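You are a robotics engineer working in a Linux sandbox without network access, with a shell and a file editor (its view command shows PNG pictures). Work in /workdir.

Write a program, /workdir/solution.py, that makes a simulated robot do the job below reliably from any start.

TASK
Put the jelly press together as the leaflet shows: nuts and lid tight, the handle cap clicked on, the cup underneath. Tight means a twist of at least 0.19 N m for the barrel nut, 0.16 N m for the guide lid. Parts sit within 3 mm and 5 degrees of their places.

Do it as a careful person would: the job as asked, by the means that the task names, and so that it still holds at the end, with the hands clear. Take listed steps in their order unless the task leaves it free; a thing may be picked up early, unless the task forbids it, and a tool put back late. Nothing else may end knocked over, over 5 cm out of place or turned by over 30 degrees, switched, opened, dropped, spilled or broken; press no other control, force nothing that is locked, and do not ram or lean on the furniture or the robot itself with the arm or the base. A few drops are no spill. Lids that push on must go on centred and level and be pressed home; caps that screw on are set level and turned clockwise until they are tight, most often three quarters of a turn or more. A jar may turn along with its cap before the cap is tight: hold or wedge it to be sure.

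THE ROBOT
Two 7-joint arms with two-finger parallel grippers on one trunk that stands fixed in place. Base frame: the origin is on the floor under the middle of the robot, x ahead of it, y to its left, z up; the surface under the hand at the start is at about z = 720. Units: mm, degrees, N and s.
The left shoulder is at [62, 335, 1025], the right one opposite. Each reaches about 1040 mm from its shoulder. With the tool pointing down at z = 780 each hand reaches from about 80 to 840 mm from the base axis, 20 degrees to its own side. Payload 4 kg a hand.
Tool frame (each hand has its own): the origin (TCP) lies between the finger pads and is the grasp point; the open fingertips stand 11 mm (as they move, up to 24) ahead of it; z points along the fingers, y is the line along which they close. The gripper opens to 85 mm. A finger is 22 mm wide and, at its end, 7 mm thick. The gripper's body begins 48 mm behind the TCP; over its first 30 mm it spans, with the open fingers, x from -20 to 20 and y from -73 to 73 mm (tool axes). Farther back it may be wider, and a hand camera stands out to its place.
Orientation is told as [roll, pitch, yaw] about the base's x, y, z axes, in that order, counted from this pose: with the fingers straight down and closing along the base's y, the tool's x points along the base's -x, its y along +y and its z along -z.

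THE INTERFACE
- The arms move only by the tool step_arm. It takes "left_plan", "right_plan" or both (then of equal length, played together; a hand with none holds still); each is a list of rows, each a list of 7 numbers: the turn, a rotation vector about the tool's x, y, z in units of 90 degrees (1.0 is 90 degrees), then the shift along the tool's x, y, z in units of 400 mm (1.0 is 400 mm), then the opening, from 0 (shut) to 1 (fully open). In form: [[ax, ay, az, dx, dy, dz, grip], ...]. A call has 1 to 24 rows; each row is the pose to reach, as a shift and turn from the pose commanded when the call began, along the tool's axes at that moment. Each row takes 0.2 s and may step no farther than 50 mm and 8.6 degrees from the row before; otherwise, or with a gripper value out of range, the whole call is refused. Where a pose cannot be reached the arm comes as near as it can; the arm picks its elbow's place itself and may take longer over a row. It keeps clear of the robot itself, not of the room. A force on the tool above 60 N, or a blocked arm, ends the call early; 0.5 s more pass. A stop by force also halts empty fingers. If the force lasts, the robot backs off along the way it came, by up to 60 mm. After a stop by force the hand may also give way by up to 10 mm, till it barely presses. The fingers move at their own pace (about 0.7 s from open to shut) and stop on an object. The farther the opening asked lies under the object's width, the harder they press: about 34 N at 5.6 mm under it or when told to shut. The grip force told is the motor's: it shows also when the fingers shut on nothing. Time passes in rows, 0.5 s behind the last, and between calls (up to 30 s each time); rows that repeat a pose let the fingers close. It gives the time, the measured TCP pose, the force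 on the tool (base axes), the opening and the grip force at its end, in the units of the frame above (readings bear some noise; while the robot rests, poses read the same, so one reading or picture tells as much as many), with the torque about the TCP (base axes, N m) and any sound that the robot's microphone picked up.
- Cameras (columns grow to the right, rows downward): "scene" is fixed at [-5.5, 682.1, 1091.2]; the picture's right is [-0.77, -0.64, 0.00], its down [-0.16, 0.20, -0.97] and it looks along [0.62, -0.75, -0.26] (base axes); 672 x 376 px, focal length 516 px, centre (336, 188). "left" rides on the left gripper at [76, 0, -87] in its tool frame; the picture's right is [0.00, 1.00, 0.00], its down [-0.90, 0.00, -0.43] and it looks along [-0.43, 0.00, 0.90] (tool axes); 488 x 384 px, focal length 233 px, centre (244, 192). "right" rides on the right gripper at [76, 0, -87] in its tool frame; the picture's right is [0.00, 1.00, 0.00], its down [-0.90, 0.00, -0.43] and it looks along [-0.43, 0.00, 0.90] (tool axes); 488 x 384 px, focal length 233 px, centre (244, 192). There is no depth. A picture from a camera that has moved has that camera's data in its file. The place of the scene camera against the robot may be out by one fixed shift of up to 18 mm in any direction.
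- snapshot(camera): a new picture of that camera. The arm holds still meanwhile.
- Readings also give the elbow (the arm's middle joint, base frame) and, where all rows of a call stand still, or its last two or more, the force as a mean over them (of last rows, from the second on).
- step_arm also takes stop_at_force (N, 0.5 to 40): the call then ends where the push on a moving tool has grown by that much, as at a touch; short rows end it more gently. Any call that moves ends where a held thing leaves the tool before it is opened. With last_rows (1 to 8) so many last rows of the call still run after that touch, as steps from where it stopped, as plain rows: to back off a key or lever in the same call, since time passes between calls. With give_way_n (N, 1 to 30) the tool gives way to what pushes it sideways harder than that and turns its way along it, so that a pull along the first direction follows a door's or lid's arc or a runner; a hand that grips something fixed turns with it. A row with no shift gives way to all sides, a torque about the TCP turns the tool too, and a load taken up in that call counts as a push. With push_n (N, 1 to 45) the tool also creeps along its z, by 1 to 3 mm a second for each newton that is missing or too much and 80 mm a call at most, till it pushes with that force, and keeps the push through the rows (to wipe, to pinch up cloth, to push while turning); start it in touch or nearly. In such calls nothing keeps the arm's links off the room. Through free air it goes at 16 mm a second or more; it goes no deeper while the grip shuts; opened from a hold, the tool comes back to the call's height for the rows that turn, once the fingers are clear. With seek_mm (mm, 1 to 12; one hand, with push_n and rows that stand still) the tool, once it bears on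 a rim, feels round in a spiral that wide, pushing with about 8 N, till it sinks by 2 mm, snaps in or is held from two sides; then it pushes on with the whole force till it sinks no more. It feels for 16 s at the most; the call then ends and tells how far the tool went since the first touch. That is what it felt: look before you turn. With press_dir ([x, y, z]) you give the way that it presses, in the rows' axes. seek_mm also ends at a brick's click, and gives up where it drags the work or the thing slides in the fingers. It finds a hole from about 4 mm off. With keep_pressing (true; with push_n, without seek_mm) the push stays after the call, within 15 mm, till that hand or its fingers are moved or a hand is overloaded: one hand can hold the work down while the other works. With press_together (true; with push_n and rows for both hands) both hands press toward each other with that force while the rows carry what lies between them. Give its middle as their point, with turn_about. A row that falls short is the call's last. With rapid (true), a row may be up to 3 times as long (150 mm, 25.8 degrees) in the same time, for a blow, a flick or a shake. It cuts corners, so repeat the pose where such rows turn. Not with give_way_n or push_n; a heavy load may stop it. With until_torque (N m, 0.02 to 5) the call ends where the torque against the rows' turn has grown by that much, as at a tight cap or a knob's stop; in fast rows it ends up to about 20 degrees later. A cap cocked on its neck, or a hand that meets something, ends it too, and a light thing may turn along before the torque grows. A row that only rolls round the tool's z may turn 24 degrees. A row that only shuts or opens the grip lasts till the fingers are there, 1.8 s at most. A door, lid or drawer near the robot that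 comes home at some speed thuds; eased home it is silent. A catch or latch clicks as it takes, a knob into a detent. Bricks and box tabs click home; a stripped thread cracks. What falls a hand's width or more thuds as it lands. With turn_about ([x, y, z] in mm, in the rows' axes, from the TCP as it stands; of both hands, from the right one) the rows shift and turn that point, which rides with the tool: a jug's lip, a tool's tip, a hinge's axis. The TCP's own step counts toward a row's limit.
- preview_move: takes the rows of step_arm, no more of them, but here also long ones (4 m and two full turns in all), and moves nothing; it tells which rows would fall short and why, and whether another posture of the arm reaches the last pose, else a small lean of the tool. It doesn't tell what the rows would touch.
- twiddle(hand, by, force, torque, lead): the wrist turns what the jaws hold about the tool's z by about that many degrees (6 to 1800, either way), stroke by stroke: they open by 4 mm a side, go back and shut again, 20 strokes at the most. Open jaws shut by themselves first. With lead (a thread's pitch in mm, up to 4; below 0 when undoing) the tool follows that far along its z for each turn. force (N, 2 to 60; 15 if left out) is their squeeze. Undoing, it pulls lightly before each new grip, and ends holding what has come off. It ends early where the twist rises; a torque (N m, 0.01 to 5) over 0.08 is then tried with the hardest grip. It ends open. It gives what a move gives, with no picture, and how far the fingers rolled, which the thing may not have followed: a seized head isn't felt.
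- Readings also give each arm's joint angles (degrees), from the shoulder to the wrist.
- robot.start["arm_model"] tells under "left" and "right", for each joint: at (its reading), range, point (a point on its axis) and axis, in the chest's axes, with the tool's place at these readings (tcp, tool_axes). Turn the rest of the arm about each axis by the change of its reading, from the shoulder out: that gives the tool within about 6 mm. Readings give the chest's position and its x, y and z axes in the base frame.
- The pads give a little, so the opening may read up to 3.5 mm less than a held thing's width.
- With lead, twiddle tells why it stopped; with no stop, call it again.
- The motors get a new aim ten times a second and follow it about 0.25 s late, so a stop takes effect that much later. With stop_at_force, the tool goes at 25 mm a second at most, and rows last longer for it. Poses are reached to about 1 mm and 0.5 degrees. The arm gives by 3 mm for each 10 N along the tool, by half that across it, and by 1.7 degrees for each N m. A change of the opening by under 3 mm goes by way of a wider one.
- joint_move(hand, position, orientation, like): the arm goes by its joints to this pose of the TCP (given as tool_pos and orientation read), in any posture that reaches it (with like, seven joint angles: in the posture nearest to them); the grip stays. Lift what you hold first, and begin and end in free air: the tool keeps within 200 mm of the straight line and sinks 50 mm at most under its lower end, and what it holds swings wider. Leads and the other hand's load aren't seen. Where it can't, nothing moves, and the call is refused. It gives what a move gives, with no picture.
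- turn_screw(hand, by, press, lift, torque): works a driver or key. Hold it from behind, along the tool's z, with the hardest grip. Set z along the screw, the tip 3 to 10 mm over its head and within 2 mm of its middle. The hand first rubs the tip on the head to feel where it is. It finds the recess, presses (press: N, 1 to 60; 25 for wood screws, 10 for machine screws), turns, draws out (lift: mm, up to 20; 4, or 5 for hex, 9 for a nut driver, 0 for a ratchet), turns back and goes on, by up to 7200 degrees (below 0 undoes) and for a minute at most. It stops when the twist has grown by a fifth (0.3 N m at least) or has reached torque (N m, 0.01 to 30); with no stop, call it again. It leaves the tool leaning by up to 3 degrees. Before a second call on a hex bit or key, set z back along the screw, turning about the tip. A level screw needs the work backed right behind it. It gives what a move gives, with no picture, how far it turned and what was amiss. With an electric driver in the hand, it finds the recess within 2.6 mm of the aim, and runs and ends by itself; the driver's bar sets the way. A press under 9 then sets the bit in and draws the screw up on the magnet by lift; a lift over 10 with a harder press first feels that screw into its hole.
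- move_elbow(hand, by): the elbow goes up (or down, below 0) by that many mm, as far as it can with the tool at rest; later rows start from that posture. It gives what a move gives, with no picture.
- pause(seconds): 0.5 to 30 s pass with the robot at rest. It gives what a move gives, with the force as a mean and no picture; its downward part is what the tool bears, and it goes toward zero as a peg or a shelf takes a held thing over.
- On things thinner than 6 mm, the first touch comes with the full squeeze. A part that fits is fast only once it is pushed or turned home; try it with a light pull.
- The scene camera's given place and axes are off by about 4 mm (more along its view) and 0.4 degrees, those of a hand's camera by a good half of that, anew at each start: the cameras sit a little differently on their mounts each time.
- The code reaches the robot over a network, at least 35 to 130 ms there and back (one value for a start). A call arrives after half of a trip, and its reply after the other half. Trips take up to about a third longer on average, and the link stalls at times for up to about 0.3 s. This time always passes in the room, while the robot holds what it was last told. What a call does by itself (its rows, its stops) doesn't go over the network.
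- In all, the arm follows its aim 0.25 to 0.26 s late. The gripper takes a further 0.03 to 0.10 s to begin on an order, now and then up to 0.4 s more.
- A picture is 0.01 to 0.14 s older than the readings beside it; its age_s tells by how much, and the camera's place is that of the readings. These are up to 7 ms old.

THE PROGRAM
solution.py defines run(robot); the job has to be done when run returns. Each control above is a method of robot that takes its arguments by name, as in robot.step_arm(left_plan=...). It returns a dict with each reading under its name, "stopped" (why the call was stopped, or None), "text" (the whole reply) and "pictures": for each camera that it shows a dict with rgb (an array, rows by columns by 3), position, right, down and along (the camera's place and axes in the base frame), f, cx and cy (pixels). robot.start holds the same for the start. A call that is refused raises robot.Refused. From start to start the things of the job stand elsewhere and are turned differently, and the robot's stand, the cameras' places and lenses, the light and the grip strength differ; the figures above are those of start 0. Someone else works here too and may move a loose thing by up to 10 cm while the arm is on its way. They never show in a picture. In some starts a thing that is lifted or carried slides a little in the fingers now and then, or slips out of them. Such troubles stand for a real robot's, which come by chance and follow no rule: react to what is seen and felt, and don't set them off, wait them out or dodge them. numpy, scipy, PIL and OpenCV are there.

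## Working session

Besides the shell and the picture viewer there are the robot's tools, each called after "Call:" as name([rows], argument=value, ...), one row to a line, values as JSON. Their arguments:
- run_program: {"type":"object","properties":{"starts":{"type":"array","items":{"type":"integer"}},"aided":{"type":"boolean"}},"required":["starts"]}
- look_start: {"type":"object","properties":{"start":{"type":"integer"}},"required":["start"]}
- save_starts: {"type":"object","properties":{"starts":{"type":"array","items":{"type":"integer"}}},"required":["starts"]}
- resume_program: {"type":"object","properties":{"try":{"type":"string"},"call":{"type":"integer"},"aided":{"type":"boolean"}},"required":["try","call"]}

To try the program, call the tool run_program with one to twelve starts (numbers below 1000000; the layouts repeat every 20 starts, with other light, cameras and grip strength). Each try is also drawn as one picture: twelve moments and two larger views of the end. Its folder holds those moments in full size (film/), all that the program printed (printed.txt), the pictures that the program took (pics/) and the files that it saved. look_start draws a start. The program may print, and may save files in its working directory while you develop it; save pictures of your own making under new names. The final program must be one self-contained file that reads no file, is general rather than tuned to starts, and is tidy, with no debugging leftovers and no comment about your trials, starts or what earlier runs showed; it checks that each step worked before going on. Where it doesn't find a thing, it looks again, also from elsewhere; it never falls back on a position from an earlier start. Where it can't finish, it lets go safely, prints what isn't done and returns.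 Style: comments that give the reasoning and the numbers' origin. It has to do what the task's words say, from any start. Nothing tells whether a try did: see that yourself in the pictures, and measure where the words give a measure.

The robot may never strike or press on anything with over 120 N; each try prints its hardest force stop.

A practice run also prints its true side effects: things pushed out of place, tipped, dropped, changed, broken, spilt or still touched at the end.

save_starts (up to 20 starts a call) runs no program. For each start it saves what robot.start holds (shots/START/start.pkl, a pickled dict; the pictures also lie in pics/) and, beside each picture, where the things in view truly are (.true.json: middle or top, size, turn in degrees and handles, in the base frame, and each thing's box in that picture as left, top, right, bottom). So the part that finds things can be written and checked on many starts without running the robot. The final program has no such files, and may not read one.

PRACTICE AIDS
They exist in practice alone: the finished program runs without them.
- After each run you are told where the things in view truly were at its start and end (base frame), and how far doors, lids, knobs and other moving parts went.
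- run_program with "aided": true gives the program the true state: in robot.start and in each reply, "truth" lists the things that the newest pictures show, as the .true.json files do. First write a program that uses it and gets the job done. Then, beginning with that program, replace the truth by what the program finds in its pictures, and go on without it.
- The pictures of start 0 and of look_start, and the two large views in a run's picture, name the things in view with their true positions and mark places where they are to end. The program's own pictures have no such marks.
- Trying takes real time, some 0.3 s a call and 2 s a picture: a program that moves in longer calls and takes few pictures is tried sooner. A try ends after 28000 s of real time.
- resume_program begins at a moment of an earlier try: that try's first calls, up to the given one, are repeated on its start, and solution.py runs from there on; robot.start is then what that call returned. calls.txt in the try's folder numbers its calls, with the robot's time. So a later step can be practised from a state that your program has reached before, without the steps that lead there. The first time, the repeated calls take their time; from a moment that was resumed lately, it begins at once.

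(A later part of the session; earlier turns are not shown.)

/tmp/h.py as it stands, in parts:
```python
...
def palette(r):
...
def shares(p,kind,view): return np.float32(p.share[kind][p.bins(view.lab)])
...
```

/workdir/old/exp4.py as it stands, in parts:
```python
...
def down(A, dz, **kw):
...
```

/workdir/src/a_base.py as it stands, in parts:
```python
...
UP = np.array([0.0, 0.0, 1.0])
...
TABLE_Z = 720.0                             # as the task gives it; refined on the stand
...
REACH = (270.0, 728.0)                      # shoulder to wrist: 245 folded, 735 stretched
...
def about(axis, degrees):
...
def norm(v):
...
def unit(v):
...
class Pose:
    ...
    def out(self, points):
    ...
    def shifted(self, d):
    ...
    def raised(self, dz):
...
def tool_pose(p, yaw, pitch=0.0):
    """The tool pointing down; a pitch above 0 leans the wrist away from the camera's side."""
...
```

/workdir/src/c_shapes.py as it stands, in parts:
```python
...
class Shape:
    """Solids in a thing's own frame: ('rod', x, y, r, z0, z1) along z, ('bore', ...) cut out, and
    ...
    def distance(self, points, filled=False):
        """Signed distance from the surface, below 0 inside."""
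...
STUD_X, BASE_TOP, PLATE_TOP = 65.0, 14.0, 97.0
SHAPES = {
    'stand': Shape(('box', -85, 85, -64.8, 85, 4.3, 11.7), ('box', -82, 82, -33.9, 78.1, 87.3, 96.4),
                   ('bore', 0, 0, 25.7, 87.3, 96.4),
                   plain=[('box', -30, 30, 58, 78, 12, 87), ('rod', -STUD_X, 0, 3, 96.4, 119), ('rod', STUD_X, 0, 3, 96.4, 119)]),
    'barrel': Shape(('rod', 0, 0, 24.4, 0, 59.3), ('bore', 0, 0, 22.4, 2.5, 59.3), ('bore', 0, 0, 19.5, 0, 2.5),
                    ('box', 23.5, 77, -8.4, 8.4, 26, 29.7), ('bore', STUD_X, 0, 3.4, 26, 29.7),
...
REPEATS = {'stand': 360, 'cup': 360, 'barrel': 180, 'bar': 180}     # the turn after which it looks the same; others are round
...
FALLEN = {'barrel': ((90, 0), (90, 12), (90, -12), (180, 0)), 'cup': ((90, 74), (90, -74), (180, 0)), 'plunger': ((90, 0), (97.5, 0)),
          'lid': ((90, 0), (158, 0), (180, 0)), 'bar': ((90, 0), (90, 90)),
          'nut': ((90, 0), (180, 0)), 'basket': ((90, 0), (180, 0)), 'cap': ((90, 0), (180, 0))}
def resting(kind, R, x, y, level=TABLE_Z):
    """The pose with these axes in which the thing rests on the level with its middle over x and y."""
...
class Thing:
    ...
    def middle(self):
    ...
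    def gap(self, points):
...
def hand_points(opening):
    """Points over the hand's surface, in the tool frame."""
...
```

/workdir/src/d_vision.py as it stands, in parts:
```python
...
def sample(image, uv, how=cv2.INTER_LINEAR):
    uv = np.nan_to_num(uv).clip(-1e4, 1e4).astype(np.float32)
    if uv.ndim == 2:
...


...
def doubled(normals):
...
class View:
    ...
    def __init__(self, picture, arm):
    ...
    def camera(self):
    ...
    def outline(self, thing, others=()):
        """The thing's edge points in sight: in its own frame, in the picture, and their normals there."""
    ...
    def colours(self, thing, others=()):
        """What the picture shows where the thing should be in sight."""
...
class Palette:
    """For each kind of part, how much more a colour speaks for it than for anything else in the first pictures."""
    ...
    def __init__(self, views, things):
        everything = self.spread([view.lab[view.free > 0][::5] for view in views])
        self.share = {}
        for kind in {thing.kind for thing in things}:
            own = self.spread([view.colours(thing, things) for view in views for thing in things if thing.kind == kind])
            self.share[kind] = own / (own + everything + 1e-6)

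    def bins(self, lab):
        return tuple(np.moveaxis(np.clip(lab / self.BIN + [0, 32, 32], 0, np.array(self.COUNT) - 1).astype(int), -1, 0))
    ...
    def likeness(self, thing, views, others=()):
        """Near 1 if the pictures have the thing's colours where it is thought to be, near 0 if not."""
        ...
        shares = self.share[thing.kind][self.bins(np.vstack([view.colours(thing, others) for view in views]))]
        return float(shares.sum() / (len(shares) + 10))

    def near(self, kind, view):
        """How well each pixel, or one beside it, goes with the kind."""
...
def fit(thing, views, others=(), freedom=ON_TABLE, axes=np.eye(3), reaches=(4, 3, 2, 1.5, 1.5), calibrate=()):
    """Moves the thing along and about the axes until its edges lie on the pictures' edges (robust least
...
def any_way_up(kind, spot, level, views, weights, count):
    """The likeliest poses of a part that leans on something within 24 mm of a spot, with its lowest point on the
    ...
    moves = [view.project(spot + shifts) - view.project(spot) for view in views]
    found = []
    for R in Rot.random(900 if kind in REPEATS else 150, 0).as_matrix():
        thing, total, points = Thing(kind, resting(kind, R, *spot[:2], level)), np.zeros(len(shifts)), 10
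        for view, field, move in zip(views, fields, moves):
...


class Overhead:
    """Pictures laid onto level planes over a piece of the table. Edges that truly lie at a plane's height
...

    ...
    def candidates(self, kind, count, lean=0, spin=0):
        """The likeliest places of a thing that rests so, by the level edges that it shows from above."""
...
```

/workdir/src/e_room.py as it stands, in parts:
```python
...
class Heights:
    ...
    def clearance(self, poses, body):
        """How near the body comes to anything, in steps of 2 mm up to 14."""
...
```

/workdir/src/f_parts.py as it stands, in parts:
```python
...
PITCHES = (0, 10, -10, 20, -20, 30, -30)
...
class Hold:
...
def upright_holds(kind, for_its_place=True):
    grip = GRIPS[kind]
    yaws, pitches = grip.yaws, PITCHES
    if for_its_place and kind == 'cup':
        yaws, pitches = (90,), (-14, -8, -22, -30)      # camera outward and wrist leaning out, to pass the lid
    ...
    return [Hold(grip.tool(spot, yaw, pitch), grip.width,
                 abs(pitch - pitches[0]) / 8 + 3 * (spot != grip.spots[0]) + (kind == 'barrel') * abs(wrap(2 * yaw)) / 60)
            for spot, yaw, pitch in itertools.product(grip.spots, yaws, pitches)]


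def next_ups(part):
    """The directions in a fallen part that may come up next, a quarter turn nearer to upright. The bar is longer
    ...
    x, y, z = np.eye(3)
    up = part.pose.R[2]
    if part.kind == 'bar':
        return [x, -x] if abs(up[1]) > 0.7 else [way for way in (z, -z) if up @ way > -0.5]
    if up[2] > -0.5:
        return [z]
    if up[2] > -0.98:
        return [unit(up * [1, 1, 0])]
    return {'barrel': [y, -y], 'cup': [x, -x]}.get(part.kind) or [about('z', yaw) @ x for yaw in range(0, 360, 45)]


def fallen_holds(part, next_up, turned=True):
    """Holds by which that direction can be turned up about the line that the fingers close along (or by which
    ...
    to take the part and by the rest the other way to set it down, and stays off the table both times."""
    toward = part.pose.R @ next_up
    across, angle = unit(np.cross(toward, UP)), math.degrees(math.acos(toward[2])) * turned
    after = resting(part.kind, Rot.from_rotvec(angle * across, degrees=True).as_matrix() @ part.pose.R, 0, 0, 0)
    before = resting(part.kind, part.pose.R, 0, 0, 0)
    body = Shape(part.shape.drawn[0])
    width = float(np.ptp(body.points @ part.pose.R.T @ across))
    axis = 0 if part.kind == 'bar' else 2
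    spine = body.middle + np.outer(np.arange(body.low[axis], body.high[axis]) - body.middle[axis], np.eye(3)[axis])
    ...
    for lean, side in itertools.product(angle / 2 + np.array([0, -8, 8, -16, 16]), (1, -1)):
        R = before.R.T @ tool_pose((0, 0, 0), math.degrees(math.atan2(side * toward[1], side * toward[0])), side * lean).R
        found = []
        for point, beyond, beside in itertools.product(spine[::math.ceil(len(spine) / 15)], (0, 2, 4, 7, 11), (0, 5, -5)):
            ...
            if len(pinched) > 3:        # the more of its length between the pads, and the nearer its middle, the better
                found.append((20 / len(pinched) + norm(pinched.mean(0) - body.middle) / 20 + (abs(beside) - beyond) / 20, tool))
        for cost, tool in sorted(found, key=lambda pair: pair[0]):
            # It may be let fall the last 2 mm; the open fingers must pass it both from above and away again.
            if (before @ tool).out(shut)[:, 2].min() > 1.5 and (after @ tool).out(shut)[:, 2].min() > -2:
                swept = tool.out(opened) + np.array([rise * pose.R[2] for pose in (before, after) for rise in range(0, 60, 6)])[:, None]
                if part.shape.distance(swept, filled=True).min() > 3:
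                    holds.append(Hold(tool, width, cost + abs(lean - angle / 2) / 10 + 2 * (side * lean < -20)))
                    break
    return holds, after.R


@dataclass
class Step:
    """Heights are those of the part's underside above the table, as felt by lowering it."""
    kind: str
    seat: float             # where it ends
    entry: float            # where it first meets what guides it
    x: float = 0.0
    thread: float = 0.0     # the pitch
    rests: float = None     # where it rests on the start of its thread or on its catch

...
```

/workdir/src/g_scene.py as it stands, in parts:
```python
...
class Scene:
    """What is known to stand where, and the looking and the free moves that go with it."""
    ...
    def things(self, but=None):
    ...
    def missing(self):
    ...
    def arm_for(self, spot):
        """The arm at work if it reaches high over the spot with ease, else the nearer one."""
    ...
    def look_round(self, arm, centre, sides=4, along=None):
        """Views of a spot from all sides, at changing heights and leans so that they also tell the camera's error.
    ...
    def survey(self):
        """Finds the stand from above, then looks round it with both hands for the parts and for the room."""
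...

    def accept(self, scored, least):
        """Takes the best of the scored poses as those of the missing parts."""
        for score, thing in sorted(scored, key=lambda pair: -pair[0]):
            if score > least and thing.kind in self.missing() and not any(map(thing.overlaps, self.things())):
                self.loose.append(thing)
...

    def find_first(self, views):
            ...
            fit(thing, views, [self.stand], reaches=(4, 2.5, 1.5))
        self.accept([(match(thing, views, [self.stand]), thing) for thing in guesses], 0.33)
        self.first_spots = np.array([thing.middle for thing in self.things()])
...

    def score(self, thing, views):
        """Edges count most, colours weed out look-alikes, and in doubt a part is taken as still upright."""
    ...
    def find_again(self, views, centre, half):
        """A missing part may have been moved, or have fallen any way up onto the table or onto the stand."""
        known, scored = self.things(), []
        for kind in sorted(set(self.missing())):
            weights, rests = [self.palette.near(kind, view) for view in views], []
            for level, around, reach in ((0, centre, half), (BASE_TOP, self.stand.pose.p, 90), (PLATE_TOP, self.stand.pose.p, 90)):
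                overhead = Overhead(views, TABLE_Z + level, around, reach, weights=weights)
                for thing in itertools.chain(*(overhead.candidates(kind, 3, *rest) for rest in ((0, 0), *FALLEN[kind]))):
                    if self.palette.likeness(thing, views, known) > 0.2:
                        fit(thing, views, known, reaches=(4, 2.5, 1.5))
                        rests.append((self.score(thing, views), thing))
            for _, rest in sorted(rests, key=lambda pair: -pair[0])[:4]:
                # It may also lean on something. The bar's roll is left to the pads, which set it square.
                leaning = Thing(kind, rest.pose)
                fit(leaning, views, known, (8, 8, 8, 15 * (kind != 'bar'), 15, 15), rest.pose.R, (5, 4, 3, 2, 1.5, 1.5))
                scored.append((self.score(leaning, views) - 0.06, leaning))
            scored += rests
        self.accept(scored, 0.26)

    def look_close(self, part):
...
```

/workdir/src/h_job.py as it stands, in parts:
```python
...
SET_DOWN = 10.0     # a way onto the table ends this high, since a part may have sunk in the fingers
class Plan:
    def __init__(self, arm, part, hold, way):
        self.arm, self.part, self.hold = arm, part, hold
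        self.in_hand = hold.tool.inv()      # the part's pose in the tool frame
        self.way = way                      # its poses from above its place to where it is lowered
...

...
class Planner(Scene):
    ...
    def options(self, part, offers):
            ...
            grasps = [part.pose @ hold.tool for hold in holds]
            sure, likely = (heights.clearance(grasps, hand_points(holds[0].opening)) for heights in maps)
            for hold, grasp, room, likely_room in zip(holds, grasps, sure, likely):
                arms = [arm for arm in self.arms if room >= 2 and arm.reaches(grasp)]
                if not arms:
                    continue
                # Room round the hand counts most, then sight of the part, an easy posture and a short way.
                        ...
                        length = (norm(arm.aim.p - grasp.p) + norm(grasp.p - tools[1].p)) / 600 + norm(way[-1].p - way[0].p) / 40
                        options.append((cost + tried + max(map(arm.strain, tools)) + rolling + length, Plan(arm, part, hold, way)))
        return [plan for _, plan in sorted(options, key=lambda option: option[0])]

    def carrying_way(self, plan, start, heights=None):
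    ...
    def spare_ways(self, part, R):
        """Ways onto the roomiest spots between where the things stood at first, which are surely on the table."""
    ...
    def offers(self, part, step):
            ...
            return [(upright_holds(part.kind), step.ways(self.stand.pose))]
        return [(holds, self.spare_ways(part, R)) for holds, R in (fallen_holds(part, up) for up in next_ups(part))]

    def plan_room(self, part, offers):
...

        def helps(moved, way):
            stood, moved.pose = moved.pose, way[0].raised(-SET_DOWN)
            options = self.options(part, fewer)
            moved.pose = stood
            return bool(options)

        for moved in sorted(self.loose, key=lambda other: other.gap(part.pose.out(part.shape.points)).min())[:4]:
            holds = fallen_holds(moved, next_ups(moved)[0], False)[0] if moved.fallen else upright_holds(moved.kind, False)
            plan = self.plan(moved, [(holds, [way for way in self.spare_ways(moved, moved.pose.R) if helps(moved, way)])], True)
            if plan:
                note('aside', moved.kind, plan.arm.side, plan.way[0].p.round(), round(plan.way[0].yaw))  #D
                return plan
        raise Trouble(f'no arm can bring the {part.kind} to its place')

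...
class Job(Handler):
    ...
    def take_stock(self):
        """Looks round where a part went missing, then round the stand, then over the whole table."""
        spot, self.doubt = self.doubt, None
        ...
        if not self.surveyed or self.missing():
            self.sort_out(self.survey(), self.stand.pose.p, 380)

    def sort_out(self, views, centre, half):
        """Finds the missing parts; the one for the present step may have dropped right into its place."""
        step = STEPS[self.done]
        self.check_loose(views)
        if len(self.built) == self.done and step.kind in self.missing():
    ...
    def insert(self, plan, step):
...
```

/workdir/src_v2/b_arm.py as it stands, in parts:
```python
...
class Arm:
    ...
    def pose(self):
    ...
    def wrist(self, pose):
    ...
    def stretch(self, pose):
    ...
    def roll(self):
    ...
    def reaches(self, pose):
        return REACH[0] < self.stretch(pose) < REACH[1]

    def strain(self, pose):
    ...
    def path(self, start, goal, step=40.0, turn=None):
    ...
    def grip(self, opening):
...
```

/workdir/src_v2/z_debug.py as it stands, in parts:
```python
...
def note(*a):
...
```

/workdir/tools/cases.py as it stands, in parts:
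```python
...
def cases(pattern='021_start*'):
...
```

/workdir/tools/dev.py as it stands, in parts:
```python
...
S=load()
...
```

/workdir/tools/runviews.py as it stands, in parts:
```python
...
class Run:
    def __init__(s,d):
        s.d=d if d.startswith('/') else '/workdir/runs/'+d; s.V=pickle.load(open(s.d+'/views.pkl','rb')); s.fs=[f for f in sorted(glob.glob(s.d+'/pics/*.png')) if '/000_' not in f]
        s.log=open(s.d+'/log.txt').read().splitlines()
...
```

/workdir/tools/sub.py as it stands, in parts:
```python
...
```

```bash
cd /workdir && cat > /tmp/ed.py <<'EOF'
import sys; sys.path.insert(0,'tools')
from sub import sub
sub('d_vision.py',
('''        self.share = {}
''','''        self.share, self.usual = {}, {}
'''),
('''            self.share[kind] = own / (own + everything + 1e-6)
''','''            self.share[kind] = own / (own + everything + 1e-6)
            self.usual[kind] = (own * self.share[kind]).sum()       # low for steel, which mirrors its surroundings
'''),
('''        return float(shares.sum() / (len(shares) + 10))
''','''        return min(1.0, shares.sum() / (len(shares) + 10) / self.usual[thing.kind])
'''),
('''    found = []
    for R in Rot.random(900 if kind in REPEATS else 150, 0).as_matrix():
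        thing, total''','''    found, turns = [], Rot.random(900 if kind in REPEATS else 150, 0).as_matrix()
    for R in turns[turns[:, 2, 2] > 0] if kind == 'bar' else turns:     # either face of the bar may be its top
        thing, total'''))
sub('g_scene.py',
('''        known, scored = self.things(), []
        for kind in sorted(set(self.missing())):
            weights, rests = [self.palette.near(kind, view) for view in views], []
            for level, around, reach in ((0, centre, half), (BASE_TOP, self.stand.pose.p, 90), (PLATE_TOP, self.stand.pose.p, 90)):
                overhead = Overhead(views, TABLE_Z + level, around, reach, weights=weights)
                for thing in itertools.chain(*(overhead.candidates(kind, 3, *rest) for rest in ((0, 0), *FALLEN[kind]))):
                    if self.palette.likeness(thing, views, known) > 0.2:
                        fit(thing, views, known, reaches=(4, 2.5, 1.5))
                        rests.append((self.score(thing, views), thing))
            for _, rest in sorted(rests, key=lambda pair: -pair[0])[:4]:
                # It may also lean on something. The bar's roll is left to the pads, which set it square.
                leaning = Thing(kind, rest.pose)
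                fit(leaning, views, known, (8, 8, 8, 15 * (kind != 'bar'), 15, 15), rest.pose.R, (5, 4, 3, 2, 1.5, 1.5))
                scored.append((self.score(leaning, views) - 0.06, leaning))
            scored += rests
        self.accept(scored, 0.26)
''','''        for kind in sorted(self.missing(), key=lambda kind: -SHAPES[kind].radius):
            known, weights, rests = self.things(), [self.palette.near(kind, view) for view in views], []
            for level, around, reach in ((0, centre, half), (BASE_TOP, self.stand.pose.p, 90), (PLATE_TOP, self.stand.pose.p, 90)):
                overhead = Overhead(views, TABLE_Z + level, around, reach, weights=weights)
                for thing in itertools.chain(*(overhead.candidates(kind, 3, *rest) for rest in ((0, 0), *FALLEN[kind]))):
                    if self.palette.likeness(thing, views, known) > 0.25:
                        fit(thing, views, known, reaches=(4, 2.5, 1.5))
                        rests.append((self.score(thing, views), thing, overhead.table))
            rests.sort(key=lambda rest: -rest[0])
            scored = [rest[:2] for rest in rests]
            for _ in range(3):      # unless one of these is plainly right, it may lean on something near them
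                if rests and max(score for score, _ in scored) < 0.55:
                    _, rest, level = rests[0]
                    scored += self.leaning_near(rest, level, views)
                    rests = [other for other in rests if norm(other[1].middle - rest.middle) > 25]
            self.accept(scored)

    def leaning_near(self, rest, level, views):
        """Scored poses for a part that is roughly there; they have to be clearly better than a plain way to rest."""
        known = self.things()
        clearest = sorted(views, key=lambda view: -len(view.colours(rest, known)) / norm(view.camera().p - rest.middle))[:4]
        guesses = any_way_up(rest.kind, rest.middle, level, clearest, [self.palette.near(rest.kind, view) for view in clearest], 10)
        guesses.append(Thing(rest.kind, rest.pose))
        for guess in guesses:
            fit(guess, clearest, known, (8, 8, 8, 15, 15, 15), guess.pose.R, (6, 5, 4, 3, 2, 1.5, 1.5))
        return [(self.score(guess, views) - 0.07, guess) for guess in guesses]
'''),
('def accept(self, scored, least):','def accept(self, scored):'),
('score > least and','score > 0.31 and'),
('for thing in guesses], 0.33)','for thing in guesses])'))
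sub('b_arm.py',
('''        return REACH[0] < self.stretch(pose) < REACH[1]
''','''        """The wrist also has to keep off the other arm's shoulder."""
        return REACH[0] < self.stretch(pose) < REACH[1] and norm(self.wrist(pose) + [0, 2 * self.shoulder[1], 0]) > 190
'''))
sub('f_parts.py',
('''    yaws, pitches = grip.yaws, PITCHES
''','''    yaws, pitches, spots = grip.yaws, PITCHES, grip.spots
    if not for_its_place and kind == 'bar':
        spots += ((35, 0), (-35, 0))                    # its end may be all that stands clear
'''),
('itertools.product(grip.spots, yaws, pitches)]','itertools.product(spots, yaws, pitches)]'),
("3 * (spot != grip.spots[0])","math.dist(spot, spots[0]) / 7"),
('''        return [x, -x] if abs(up[1]) > 0.7 else''','''        return [x, -x] if abs(up[1]) > max(abs(up[2]), 0.1) else'''),
('''    toward = part.pose.R @ next_up
    across, angle = unit(np.cross(toward, UP)), math.degrees(math.acos(toward[2])) * turned
    after = resting(part.kind, Rot.from_rotvec(angle * across, degrees=True).as_matrix() @ part.pose.R, 0, 0, 0)
    before = resting(part.kind, part.pose.R, 0, 0, 0)
    body = Shape(part.shape.drawn[0])
    width = float(np.ptp(body.points @ part.pose.R.T @ across))
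''','''    up = part.pose.R[2]
    across, angle = unit(np.cross(next_up, up) + 1e-9), math.degrees(math.acos(min(1, next_up @ up))) * turned
    before = resting(part.kind, part.pose.R, 0, 0, 0)
    after = resting(part.kind, part.pose.R @ Rot.from_rotvec(angle * across, degrees=True).as_matrix(), 0, 0, 0)
    if part.kind == 'bar':      # the pads have to lie flat on two of its sides
        across = max(np.vstack([np.eye(3)[1:], -np.eye(3)[1:]]), key=lambda side: side @ across)
    body = Shape(part.shape.drawn[0])
    width = float(np.ptp(body.points @ across))
'''),
('''        R = before.R.T @ tool_pose((0, 0, 0), math.degrees(math.atan2(side * toward[1], side * toward[0])), side * lean).R
''','''        ahead = Rot.from_rotvec(-lean * across, degrees=True).apply(unit((up @ across) * across - up))
        R = np.array([np.cross(side * across, ahead), side * across, ahead]).T
'''),
('''                found.append((20 / len(pinched) + norm(pinched.mean(0) - body.middle) / 20 + (abs(beside) - beyond) / 20, tool))
        for cost, tool in sorted(found, key=lambda pair: pair[0]):
            # It may be let fall the last 2 mm; the open fingers must pass it both from above and away again.
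            if (before @ tool).out(shut)[:, 2].min() > 1.5 and (after @ tool).out(shut)[:, 2].min() > -2:
                swept = tool.out(opened) + np.array([rise * pose.R[2] for pose in (before, after) for rise in range(0, 60, 6)])[:, None]
                if part.shape.distance(swept, filled=True).min() > 3:
                    holds.append(Hold(tool, width, cost + abs(lean - angle / 2) / 10 + 2 * (side * lean < -20)))
                    break
    return holds, after.R
''','''                found.append((20 / len(pinched) + norm(pinched.mean(0) - body.middle) / 20 + (abs(beside) - beyond) / 20, tool))
        taken = []
        for cost, tool in sorted(found, key=lambda pair: pair[0]):
            # It may be let fall the last 2 mm; the open fingers must pass it both from above and away again.
            if all(norm(tool.p - p) > 14 for p in taken) and (before @ tool).out(shut)[:, 2].min() > 1.5 \\
                    and (after @ tool).out(shut)[:, 2].min() > -2:
                swept = tool.out(opened) + np.array([rise * pose.R[2] for pose in (before, after) for rise in range(0, 60, 6)])[:, None]
                if part.shape.distance(swept, filled=True).min() > 3:
                    camera_under = R[:, 0] @ up < -0.35
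                    holds.append(Hold(tool, width, cost + abs(lean - angle / 2) / 10 + 2 * camera_under))
                    taken.append(tool.p)
    return holds, after.R


def table_holds(part, turned=True):
    """The holds by which a part can be set down on the table, each list with the part's axes there."""
    if part.pose.R[2, 2] > 0.9:
        return [(upright_holds(part.kind, False), np.eye(3))]
    return [fallen_holds(part, up, turned) for up in next_ups(part)[:None if turned else 1]]
'''))
sub('h_job.py',
('''    def __init__(self, arm, part, hold, way):
        self.arm, self.part, self.hold = arm, part, hold
''','''    def __init__(self, arm, part, hold, way, cost):
        self.arm, self.part, self.hold, self.cost = arm, part, hold, cost
'''),
('''            sure, likely = (heights.clearance(grasps, hand_points(holds[0].opening)) for heights in maps)
''','''            hand = hand_points(holds[0].opening)
            sure, likely = (heights.clearance(grasps, hand) for heights in maps)
'''),
('''                if not arms:
''','''                if not arms or grasp.out(hand)[:, 2].min() < TABLE_Z + 1:
'''),
('''                        options.append((cost + tried + max(map(arm.strain, tools)) + rolling + length, Plan(arm, part, hold, way)))
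        return [plan for _, plan in sorted(options, key=lambda option: option[0])]
''','''                        options.append(Plan(arm, part, hold, way, cost + tried + max(map(arm.strain, tools)) + rolling + length))
        return sorted(options, key=lambda plan: plan.cost)
'''),
('''for holds, R in (fallen_holds(part, up) for up in next_ups(part))]''','''for holds, R in table_holds(part)]'''),
('''        def helps(moved, way):
            stood, moved.pose = moved.pose, way[0].raised(-SET_DOWN)
            options = self.options(part, fewer)
            moved.pose = stood
            return bool(options)

        for moved in sorted(self.loose, key=lambda other: other.gap(part.pose.out(part.shape.points)).min())[:4]:
            holds = fallen_holds(moved, next_ups(moved)[0], False)[0] if moved.fallen else upright_holds(moved.kind, False)
            plan = self.plan(moved, [(holds, [way for way in self.spare_ways(moved, moved.pose.R) if helps(moved, way)])], True)
            if plan:
                note('aside', moved.kind, plan.arm.side, plan.way[0].p.round(), round(plan.way[0].yaw))  #D
                return plan
''','''        def cost_after(moved, way):
            stood, moved.pose = moved.pose, way[0].raised(-SET_DOWN)
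            options = self.options(part, fewer)
            moved.pose = stood
            return options[0].cost if options else math.inf

        # A move only helps if it opens an option that is better than those which the robot has just turned down.
        to_beat = min([plan.cost for plan in self.options(part, fewer)], default=math.inf) - 1
        for moved in sorted(self.loose, key=lambda other: (other is not part, other.gap(part.pose.out(part.shape.points)).min()))[:4]:
            (holds, R), = table_holds(moved, turned=False)
            ways = sorted(((cost_after(moved, way), way) for way in self.spare_ways(moved, R)), key=lambda pair: pair[0])
            for count in (12, len(ways)):
                plan = self.plan(moved, [(holds, [way for cost, way in ways[:count] if cost < to_beat])], True)
                if plan:
                    note('aside', moved.kind, plan.arm.side, plan.way[0].p.round(), round(plan.way[0].yaw))  #D
                    return plan
'''),
('''        """Looks round where a part went missing, then round the stand, then over the whole table."""''',
'''        """Looks round where a part went missing, then round the stand, then farther out, where a round part may roll."""'''),
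('''            self.sort_out(self.survey(), self.stand.pose.p, 380)
''','''            self.sort_out(self.survey(), self.stand.pose.p, 380)
        for bearing in (90, -90, 140, -140, 45, -45):
            if self.missing():
                spot = self.stand.pose.p + about('z', bearing) @ (320, 0, 0)
                self.sort_out(self.look_round(self.arm_for(spot), spot, 3), spot, 250)
'''))
EOF
python3 /tmp/ed.py; cat > /tmp/e.py <<'EOF'
import sys; sys.path.insert(0,'/workdir/tools')
from cases import *
from multiprocessing import Pool
cv2.setNumThreads(1)
C=cases()+injected('022_*')+injected('020_*'); P={}
def scene(r,i,kind):
    if r.name not in P: P[r.name]=S.Palette([r.view(i) for i in range(12)],r.things(12))
    sc=S.Scene.__new__(S.Scene); k=r.things(i); sc.stand=k[0]; sc.loose=[]; sc.built=k[1:]; sc.palette=P[r.name]; sc.missing=lambda:[] if sc.loose else [kind]; return sc
def one(k):
    c=C[k]; r=c['run']; kind=c['kind']; t=c['truth']; t0=time.time(); i0,i1,i2=c['views']
    sc=scene(r,i0,kind); L=[]; S.note=lambda *a: L.append(a)
    sc.find_again([r.view(i) for i in (range(i0,i1) if c['spot'] is None else range(i1,i2))],t['centre'],110)
    f=[l for l in L if l[0]=='found']
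    if f: th=sc.loose[0]; print(c['name'],'tilt',t['tilt'],'got %.0f'%np.degrees(np.arccos(th.pose.R[2,2].clip(-1,1))),f[0][2],(th.pose.out(OWN[kind])-t['centre']).round(),[x[0] for x in f[0][-1]],'%.0fs'%(time.time()-t0),flush=True); return c['name'],(th.pose.p,th.pose.R)
    print(c['name'],'NONE'); return c['name'],None
if __name__=='__main__':
    ks=[k for k,c in enumerate(C) if not c['plain'] or k%4==0 or c['kind']=='barrel']
    with Pool(2) as pool: pickle.dump(dict(pool.map(one,ks,1)),open('/tmp/poses.pkl','wb'))
EOF
OMP_NUM_THREADS=1 OPENBLAS_NUM_THREADS=1 python3 /tmp/e.py 2>&1 | sed 's/np.float64//; s/np.float32//'
```

```text
Still running in the background as job /tmp/bash_jobs.1000/5a7f53f21014 (pid 6857).
```

```bash
cat /tmp/bash_jobs.1000/5a7f53f21014/stdout | sed 's/  */ /g' | paste - - | cut -c1-170
```

```text
0basket3 tilt 90 got 90 0.52 [-0. -0. -1.] [0.5] 7s	0plunger4 tilt 0 got 0 0.56 [ 0. -0. 0.] [0.1] 7s
1basket3 tilt 90 got 90 0.51 [ 1. -0. -1.] [0.5] 9s	0barrel0 tilt 0 got 0 0.59 [ 0. -0. 0.] [0.42] 25s
1plunger4 tilt 0 got 0 0.62 [ 0. -0. 0.] [0.14] 9s	1cap7 tilt 0 got 0 0.46 [-1. 0. 0.] [0.28] 7s
1bar6 tilt 153 got 90 0.48 [-2. 2. 2.] [0.47] 21s	12cap7 tilt 180 got 0 0.77 [0. 1. 0.] [0.72] 3s
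12bar6 tilt 169 got 11 0.68 [-0. 0. -0.] [0.46] 10s	12cup8 tilt 0 got 0 0.73 [-0. -0. 0.] [0.51] 16s
14nut1 tilt 180 got 180 0.34 [ 1. 1. -1.] [0.22] 9s	14nut2 tilt 0 got 0 0.66 [ 0. -0. 0.] [0.58] 4s
14plunger4 tilt 0 got 0 0.66 [0. 1. 0.] [0.15] 9s	14lid5 tilt 0 got 0 0.81 [-0. -0. 0.] [0.4] 11s
14bar6 tilt 0 got 0 0.74 [ 1. -0. 0.] [0.42] 4s	14cap7 NONE
14cup8 tilt 91 got 90 0.52 [ 0. -0. 0.] [0.33] 59s	14barrel0 tilt 0 got 0 0.54 [0. 0. 0.] [0.43] 132s
18plunger4 tilt 0 got 0 0.4 [-1. 0. 0.] [0.12] 22s	18bar6 tilt 0 got 0 0.68 [ 0. -0. 0.] [0.37] 3s
18lid5 tilt 167 got 158 0.69 [-1. 1. 0.] [0.55] 10s	19cap7 tilt 0 got 0 0.82 [-0. 0. 0.] [0.47] 3s
18cap7 tilt 0 got 0 0.5 [0. 1. 0.] [0.22] 7s	2basket3 tilt 0 got 0 0.94 [0. 0. 0.] [0.51] 5s
19cup8 tilt 90 got 90 0.61 [-1. -1. 0.] [0.47] 14s	2bar6 tilt 0 got 0 0.77 [ 0. -0. 0.] [0.42] 5s
2plunger4 tilt 98 got 98 0.39 [-0. -1. -0.] [0.12] 18s	3nut1 tilt 0 got 0 0.6 [-0. 0. 0.] [0.29] 4s
3basket3 tilt 90 got 90 0.5 [-1. 1. 0.] [0.48] 7s	3plunger4 NONE
3lid5 tilt 73 got 66 0.38 [ 4. 54. -80.] [0.26] 21s	3bar6 tilt 0 got 0 0.72 [ 0. -0. 0.] [0.39] 3s
3cup8 tilt 0 got 0 0.77 [-1. -0. 0.] [0.58] 13s	4nut1 tilt 180 got 180 0.4 [ 1. 0. -1.] [0.34] 8s
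4cup8 tilt 0 got 0 0.76 [ 0. -1. 0.] [0.59] 12s	5basket3 tilt 90 got 90 0.53 [ 0. -0. -1.] [0.53] 8s
5plunger4 tilt 98 got 98 0.43 [-0. -0. -0.] [0.2] 14s	5cap7 tilt 86 got 0 0.77 [ 2. 0. -2.] [0.49] 2s
3barrel0 tilt 0 got 0 0.53 [0. 0. 0.] [0.4] 122s	7bar6 tilt 90 got 90 0.78 [-0. 0. 0.] [0.78] 3s
7plunger4 tilt 98 got 98 0.48 [ 1. 1. -0.] [0.15] 16s	9bar6 tilt 90 got 90 0.73 [-0. 0. 0.] [0.73] 4s
9cap7 tilt 0 got 0 0.59 [-1. -0. 0.] [0.32] 2s	7cup8 tilt 0 got 0 0.76 [-0. -0. 0.] [0.55] 13s
22s11bar tilt 12 got 12 0.6 [-0. -0. -0.] [0.38] 10s	9cup8 tilt 0 got 0 0.66 [ 0. -0. 0.] [0.52] 13s
22s12basket tilt 90 got 90 0.69 [ 0. -1. 0.] [0.65] 3s	22s2plunger tilt 101 got 101 0.42 [ 0. 1. -0.] [0.22] 15s
22s2bar tilt 0 got 0 0.74 [-0. -1. 0.] [0.48] 3s	22s28barrel tilt 0 got 0 0.62 [-0. 0. 0.] [0.4] 28s
22s13barrel NONE	22s3lid tilt 15 got 0 0.58 [-0. -1. -7.] [0.54] 11s
22s4basket tilt 91 got 5 0.67 [-68. 50. 34.] [0.61] 4s	22s3barrel tilt 0 got 0 0.54 [-0. 1. 0.] [0.42] 107s
22s7bar tilt 0 got 0 0.76 [-1. -0. 0.] [0.58] 5s	22s9lid tilt 8 got 0 0.68 [-0. -0. -2.] [0.48] 11s
20s0basket tilt 0 got 0 0.8 [ 0. -1. 0.] [0.59] 5s	20s13bar tilt 0 got 0 0.73 [-0. -0. 0.] [0.54] 4s
22s5barrel tilt 72 got 72 0.39 [-0. -1. 0.] [0.28] 115s	20s28barrel tilt 90 got 90 0.38 [-0. 0. -1.] [0.32] 110s
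```

```bash
cd /workdir && grep -E "votes|found basket" runs/022_start12/log.txt | cut -c1-130 | sed -n '1,200p' | awk '/found/{print; next} {if (length($0)>40) print}' | tail -22; cat > /tmp/w.py <<'EOF'
import sys; sys.path.insert(0,'/workdir/tools')
from cases import *
ims=[]
for s,idx,c in ((12,(29,30,31,32),(418,379,741)),(4,(29,30,31,32),(236,218,741)),(4,(37,38,39,40),(331,179,741))):
    r=Run(f'022_start{s}')
    for i in idx: ims.append(crop(r.view(i),np.array(c,float),48,270))
sheet(ims,4)
c=[c for c in injected('022_start4')][0]; print(c['truth'],c['views'],[ (t.kind,t.middle.round()) for t in c['run'].things(c['views'][0])])
EOF
python3 /tmp/w.py
```

```text
   91 found basket 0.82 [470. 170. 720.] axis [0. 0. 1.] err[-0.3 -0.2  0.5] next []
  508 found basket 0.68 [417. 378. 741.] axis [-0.63 -0.77  0.  ] err[ 0.1 -0.6  0. ] tilt90 next [(0.64, [0.6, 0.8, 0.0])]
  533     votes [ 0.09 -0.25] [0.6 0.8 0. ]
  533     votes [-0.14  0.17] [-0.6 -0.8  0. ]
  533     votes [-0.13  0.17] [-0.6 -0.8  0. ]
  533     votes [ 0.11 -0.26] [ 0.6  0.8 -0. ]
  533 found basket 0.54 [418. 379. 741.] axis [-0.63 -0.77  0.  ] err[0.4 0.4 0. ] tilt90 next [(0.46, [0.6, 0.8, 0.0])]
  615     votes [-0.14 -0.24 -0.27 -0.2 ] [0. 0. 1.]
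  615     votes [0.11 0.16 0.18 0.22] [-0. -0. -1.]
  615     votes [0.12 0.18 0.19 0.2 ] [ 0. -0. -1.]
  615     votes [-0.15 -0.18 -0.18 -0.23] [0. 0. 1.]
  615 found basket 0.86 [482. 168. 787.] axis [-0. -0. -1.] err[  85.8 -185.    12.8] tilt90 next [(0.62, [0.0, 0.0, 1.0])]
  671     votes [0.09 0.16] [-0. -1.  0.]
  671     votes [0.11 0.14] [-0. -1. -0.]
  671 found basket 0.7 [486. 202. 741.] axis [-0.02 -1.    0.  ] err[-1.1  0.3 -1. ] tilt90 next [(0.49, [0.0, 1.0, 0.0])]
  729     votes [0.21 0.15 0.15 0.22] [0. 0. 1.]
  729     votes [-0.23 -0.21 -0.21 -0.21] [-0. -0. -1.]
  729     votes [0.21 0.14 0.15 0.22] [-0.  0.  1.]
  729     votes [-0.21 -0.17 -0.2  -0.19] [ 0. -0. -1.]
  729 found basket 0.99 [482. 168. 720.] axis [0. 0. 1.] err[-0.  -0.1  0.5] next [(0.59, [0.0, -0.0, -1.0])]
{'name': 'pierced basket', 'centre': [209.0, 239.0, 741.0], 'size': [43.0, 42.0, 67.0], 'yaw': 51.0, 'tilt': 91, 'foot_top_z': [712.0, 770.0]} (26, 29, 33) [('stand', array([450.,  18., 782.])), ('lid', array([ 579., -115.,  736.])), ('bar', array([289.,  99., 727.])), ('cup', array([ 281., -121.,  741.])), ('plunger', array([ 449., -111.,  785.])), ('cap', array([204.,  31., 728.])), ('barrel', array([440.,  18., 822.])), ('nut', array([440.,  83., 830.])), ('nut', array([440., -47., 830.]))]
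```

View /workdir/view/a.png

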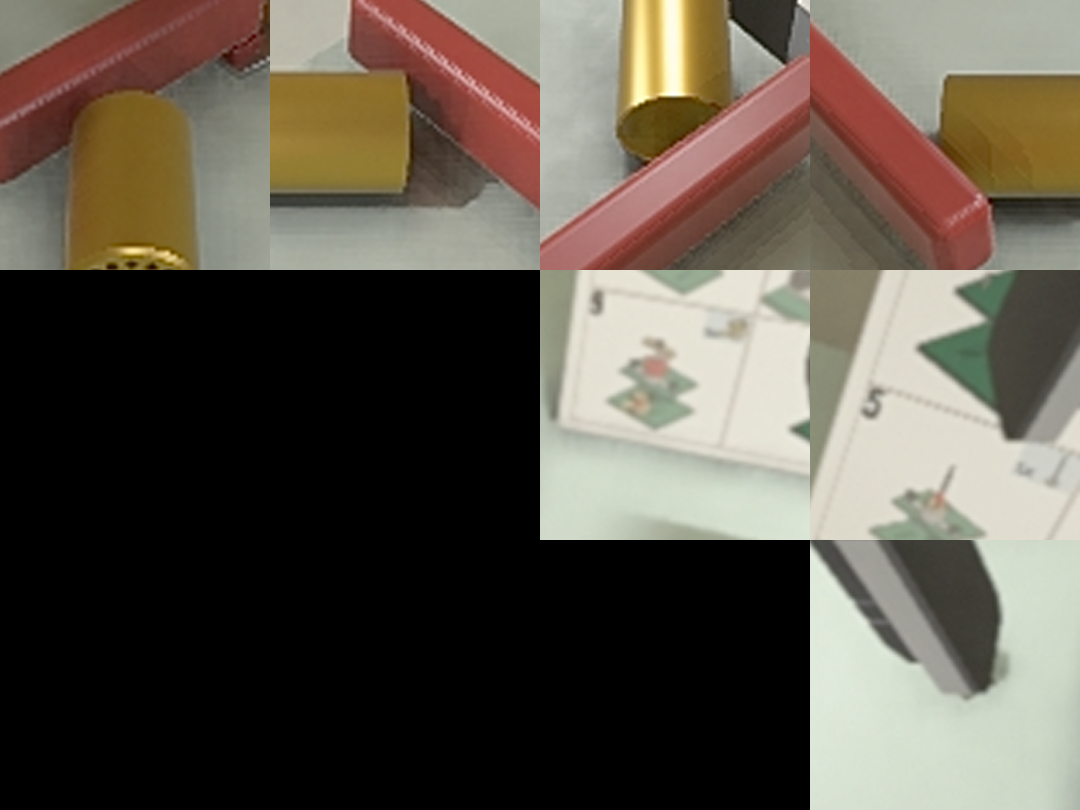

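```bash
cd /workdir && python3 - <<'EOF'
p='/workdir/tools/runviews.py'; s=open(p).read()
s=s.replace("sorted(glob.glob(s.d+'/pics/*.png'))","sorted(glob.glob(s.d+'/pics/*.png'),key=lambda f:int(f.split('/')[-1].split('_')[0]))"); open(p,'w').write(s)
EOF
cat > /tmp/w.py <<'EOF'
import sys; sys.path.insert(0,'/workdir/tools'); sys.path.insert(0,'/tmp')
from e import *
c=[c for c in C if c['name']=='22s13barrel'][0]; r=c['run']; t=c['truth']; S.note=lambda *a:0
for idx,half in ((range(14,17),200),(range(17,29),380)):
    sc=scene(r,14,'barrel'); V=[r.view(i) for i in idx]; known=sc.things(); W=[sc.palette.near('barrel',v) for v in V]
    o=S.Overhead(V,720,sc.stand.pose.p+[0,80*(half<300),0],half,weights=W); R=[]
    for rest in ((0,0),*S.FALLEN['barrel']):
        for th in o.candidates('barrel',3,*rest):
            l=sc.palette.likeness(th,V,known); S.fit(th,V,known,reaches=(4,2.5,1.5)); R.append((round(sc.score(th,V),2),round(l,2),rest,(th.middle-t['centre']).round().tolist()))
    for x in sorted(R,reverse=True)[:8]: print(x)
    print([x for x in R if np.hypot(*x[3][:2])<40])
EOF
python3 /tmp/w.py | sed 's/np.float64//g'
```

```text
(0.13, (0.47), (0, 0), [1.0, 6.0, -8.0])
(0.11, (0.6), (0, 0), [4.0, 20.0, -8.0])
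(0.11, (0.49), (90, -12), [47.0, -152.0, -14.0])
(0.11, (0.48), (90, 12), [46.0, -160.0, -14.0])
(0.11, (0.47), (90, -12), [47.0, -168.0, -14.0])
(0.1, (0.55), (90, 0), [2.0, 11.0, -14.0])
(0.1, (0.52), (90, -12), [4.0, 8.0, -14.0])
(0.1, (0.51), (90, 12), [12.0, 8.0, -14.0])
[(0.13, (0.47), (0, 0), [1.0, 6.0, -8.0]), (0.11, (0.6), (0, 0), [4.0, 20.0, -8.0]), (0.1, (0.51), (90, 0), [2.0, 10.0, -14.0]), (0.1, (0.55), (90, 0), [2.0, 11.0, -14.0]), (0.09, (0.53), (90, 0), [15.0, 10.0, -14.0]), (0.07, (0.52), (90, 0), [15.0, 10.0, -14.0]), (0.1, (0.51), (90, 12), [12.0, 8.0, -14.0]), (0.05, (0.5), (90, 12), [13.0, 8.0, -14.0]), (0.09, (0.55), (90, 12), [-2.0, 7.0, -14.0]), (0.09, (0.52), (90, 12), [-2.0, 5.0, -14.0]), (0.1, (0.52), (90, -12), [4.0, 8.0, -14.0]), (0.03, (0.5), (90, -12), [3.0, 7.0, -14.0]), (0.1, (0.49), (180, 0), [1.0, 7.0, -8.0]), (0.09, (0.62), (180, 0), [2.0, 20.0, -8.0])]
(0.17, (0.76), (90, -12), [127.0, 58.0, -14.0])
(0.14, (0.85), (90, 12), [118.0, 63.0, -14.0])
(0.14, (0.65), (0, 0), [6.0, 19.0, -8.0])
(0.14, (0.57), (180, 0), [6.0, 10.0, -8.0])
(0.13, (0.7), (0, 0), [135.0, 55.0, -8.0])
(0.12, (0.83), (90, -12), [59.0, 12.0, -14.0])
(0.12, (0.58), (0, 0), [1.0, 7.0, -8.0])
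(0.11, (0.78), (90, 12), [53.0, -4.0, -14.0])
[(0.12, (0.58), (0, 0), [1.0, 7.0, -8.0]), (0.14, (0.65), (0, 0), [6.0, 19.0, -8.0]), (0.08, (0.59), (90, 0), [13.0, 8.0, -14.0]), (0.07, (0.56), (90, 0), [13.0, 8.0, -14.0]), (0.07, (0.58), (90, -12), [-1.0, 8.0, -14.0]), (0.03, (0.65), (90, -12), [2.0, 8.0, -14.0]), (0.14, (0.57), (180, 0), [6.0, 10.0, -8.0])]
```

```bash
cd /workdir && python3 - <<'EOF'
import re
p='/workdir/src/d_vision.py'; s=open(p).read()
a=s.index("    found, turns = [], Rot.random"); b=s.index("class Overhead:")
s=s[:a]+'''
    def best(turns):
        found = []
        for R in turns:
            thing, total, points = Thing(kind, resting(kind, R, *spot[:2], level)), np.zeros(len(shifts)), 10
            for view, field, move in zip(views, fields, moves):
                _, uv, normals = view.outline(thing)
                if len(uv):
                    total += np.tensordot(sample(field, uv + move[:, None]), doubled(normals), 2)
                    points += len(uv)
            found.append((total.max() / points, Thing(kind, thing.pose.shifted(shifts[np.argmax(total)]))))
        return [thing for _, thing in sorted(found, key=lambda pair: -pair[0])[:count]]

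    guesses = best(Rot.random(300, SEED_).as_matrix())
    if kind in REPEATS:     # with its axis about right, it is turned round that, and end over end
        guesses = best(guess.pose.R @ about('x', over) @ about('z', yaw)
                       for guess in guesses for over in (0, 180) for yaw in range(0, REPEATS[kind], 15))
    return guesses
SEED_ = 0

'''+s[b:]
open(p,'w').write(s)
EOF
cat > /tmp/h2.py <<'EOF'
import sys; sys.path.insert(0,'/workdir/tools'); sys.path.insert(0,'/tmp')
from e import *
def tilt(th): return round(float(np.degrees(np.arccos(th.pose.R[2,2].clip(-1,1)))))
def one(a):
    k,seed=a; S.SEED_=seed; c=C[k]; r=c['run']; kind=c['kind']; t=c['truth']; t0=time.time(); i0,i1,i2=c['views']; S.note=lambda *a:0
    sc=scene(r,i0,kind); V=[r.view(i) for i in (range(i0,i1) if c['spot'] is None else range(i1,i2))]; known=sc.things()
    level=817 if t['centre'][2]>817 else 720
    G=S.any_way_up(kind,np.array(t['centre'])+np.random.default_rng(seed).uniform(-12,12,3),level,V,[sc.palette.near(kind,v) for v in V],10); t1=time.time(); out=[]
    for j,g in enumerate(G):
        S.fit(g,V,known,(8,8,8,15,15,15),g.pose.R,(6,5,4,3,2,1.5,1.5)); out.append((round(float(sc.score(g,V)),2),j,tilt(g),round(S.norm(g.pose.out(OWN[kind])-t['centre']))))
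    out.sort(reverse=True); print(c['name'],t['tilt'],*out[:3],'%.0f+%.0fs'%(t1-t0,time.time()-t1),flush=True)
if __name__=='__main__':
    with Pool(2) as pool: pool.map(one,[(k,s) for k,c in enumerate(C) for s in range(3) if c['name'] in ('22s13barrel','22s5barrel','20s28barrel','1bar6','22s11bar','22s2plunger')],1)
EOF
OMP_NUM_THREADS=1 OPENBLAS_NUM_THREADS=1 python3 /tmp/h2.py
```

```text
1bar6 153 (0.51, 8, 102, 2) (0.5, 9, 77, 2) (0.5, 1, 77, 2) 4+1s
1bar6 153 (0.51, 1, 103, 2) (0.5, 3, 103, 2) (0.5, 2, 77, 2) 4+1s
22s11bar 12 (0.53, 9, 164, 2) (0.49, 8, 17, 3) (0.42, 2, 84, 5) 3+1s
1bar6 153 (0.63, 3, 26, 1) (0.63, 2, 154, 2) (0.5, 5, 103, 2) 4+1s
22s11bar 12 (0.42, 2, 84, 5) (0.41, 9, 98, 2) (0.41, 3, 96, 5) 3+1s
22s11bar 12 (0.43, 2, 63, 2) (0.42, 3, 117, 2) (0.4, 5, 85, 3) 3+1s
22s13barrel 140 (0.4, 4, 139, 1) (0.4, 2, 139, 1) (0.39, 1, 140, 1) 14+2s
22s13barrel 140 (0.4, 3, 139, 1) (0.4, 2, 140, 1) (0.4, 0, 140, 1) 15+2s
22s2plunger 101 (0.49, 0, 101, 1) (0.4, 4, 100, 3) (0.34, 2, 90, 12) 4+1s
22s2plunger 101 (0.49, 2, 101, 1) (0.49, 0, 101, 1) (0.4, 6, 101, 3) 3+1s
22s2plunger 101 (0.49, 9, 101, 1) (0.49, 0, 101, 1) (0.48, 8, 101, 1) 3+1s
22s13barrel 140 (0.38, 9, 139, 1) (0.38, 7, 139, 1) (0.38, 1, 139, 1) 14+2s
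22s5barrel 72 (0.46, 7, 72, 1) (0.46, 6, 72, 1) (0.46, 3, 72, 1) 14+3s
22s5barrel 72 (0.46, 7, 72, 1) (0.46, 5, 72, 1) (0.46, 0, 72, 1) 14+3s
22s5barrel 72 (0.47, 7, 72, 1) (0.46, 2, 73, 1) (0.46, 0, 72, 1) 14+3s
20s28barrel 90 (0.42, 7, 89, 0) (0.39, 5, 86, 1) (0.38, 4, 85, 2) 15+3s
20s28barrel 90 (0.4, 9, 86, 1) (0.38, 3, 86, 1) (0.38, 2, 85, 2) 15+3s
20s28barrel 90 (0.38, 7, 85, 2) (0.38, 5, 85, 2) (0.38, 4, 85, 2) 15+3s
```

```bash
cd /workdir && cat > /tmp/ed.py <<'EOF'
import sys; sys.path.insert(0,'tools')
from sub import sub
sub('d_vision.py',
('''        guesses = best(guess.pose.R @ about('x', over) @ about('z', yaw)
                       for guess in guesses for over in (0, 180) for yaw in range(0, REPEATS[kind], 15))
''','''        rolls = [about('x', roll) for roll in range(0, 180, 8)] if kind == 'bar' else \\
            [about('x', over) @ about('z', yaw) for over in (0, 180) for yaw in range(0, REPEATS[kind], 15)]
        guesses = best(guess.pose.R @ roll for guess in guesses for roll in rolls)
'''))
EOF
python3 /tmp/ed.py; sed -i "s/('22s13barrel','22s5barrel','20s28barrel','1bar6','22s11bar','22s2plunger')/('12bar6','1bar6','22s11bar','7bar6')/" /tmp/h2.py; OMP_NUM_THREADS=1 OPENBLAS_NUM_THREADS=1 python3 /tmp/h2.py
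```

```text
1bar6 153 (0.63, 8, 26, 1) (0.63, 6, 26, 1) (0.63, 3, 26, 1) 5+2s
1bar6 153 (0.63, 6, 154, 2) (0.63, 5, 154, 2) (0.63, 2, 26, 1) 5+2s
1bar6 153 (0.63, 9, 154, 2) (0.63, 5, 26, 1) (0.63, 4, 154, 2) 4+1s
12bar6 169 (0.75, 9, 11, 1) (0.75, 8, 11, 1) (0.75, 7, 11, 1) 4+1s
12bar6 169 (0.75, 9, 169, 1) (0.75, 8, 169, 1) (0.75, 7, 11, 0) 4+1s
12bar6 169 (0.75, 9, 11, 1) (0.75, 8, 11, 1) (0.75, 7, 11, 1) 4+1s
7bar6 90 (0.78, 9, 90, 1) (0.78, 8, 90, 1) (0.78, 7, 90, 0) 4+1s
7bar6 90 (0.78, 9, 90, 1) (0.78, 8, 90, 1) (0.78, 7, 90, 0) 4+1s
7bar6 90 (0.78, 9, 90, 1) (0.78, 8, 90, 1) (0.78, 7, 90, 1) 4+1s
22s11bar 12 (0.67, 8, 168, 0) (0.49, 6, 17, 3) (0.41, 0, 96, 5) 4+2s
22s11bar 12 (0.66, 7, 168, 0) (0.66, 6, 12, 0) (0.66, 5, 12, 0) 3+2s
22s11bar 12 (0.66, 7, 12, 0) (0.66, 3, 12, 0) (0.66, 1, 12, 0) 4+2s
```

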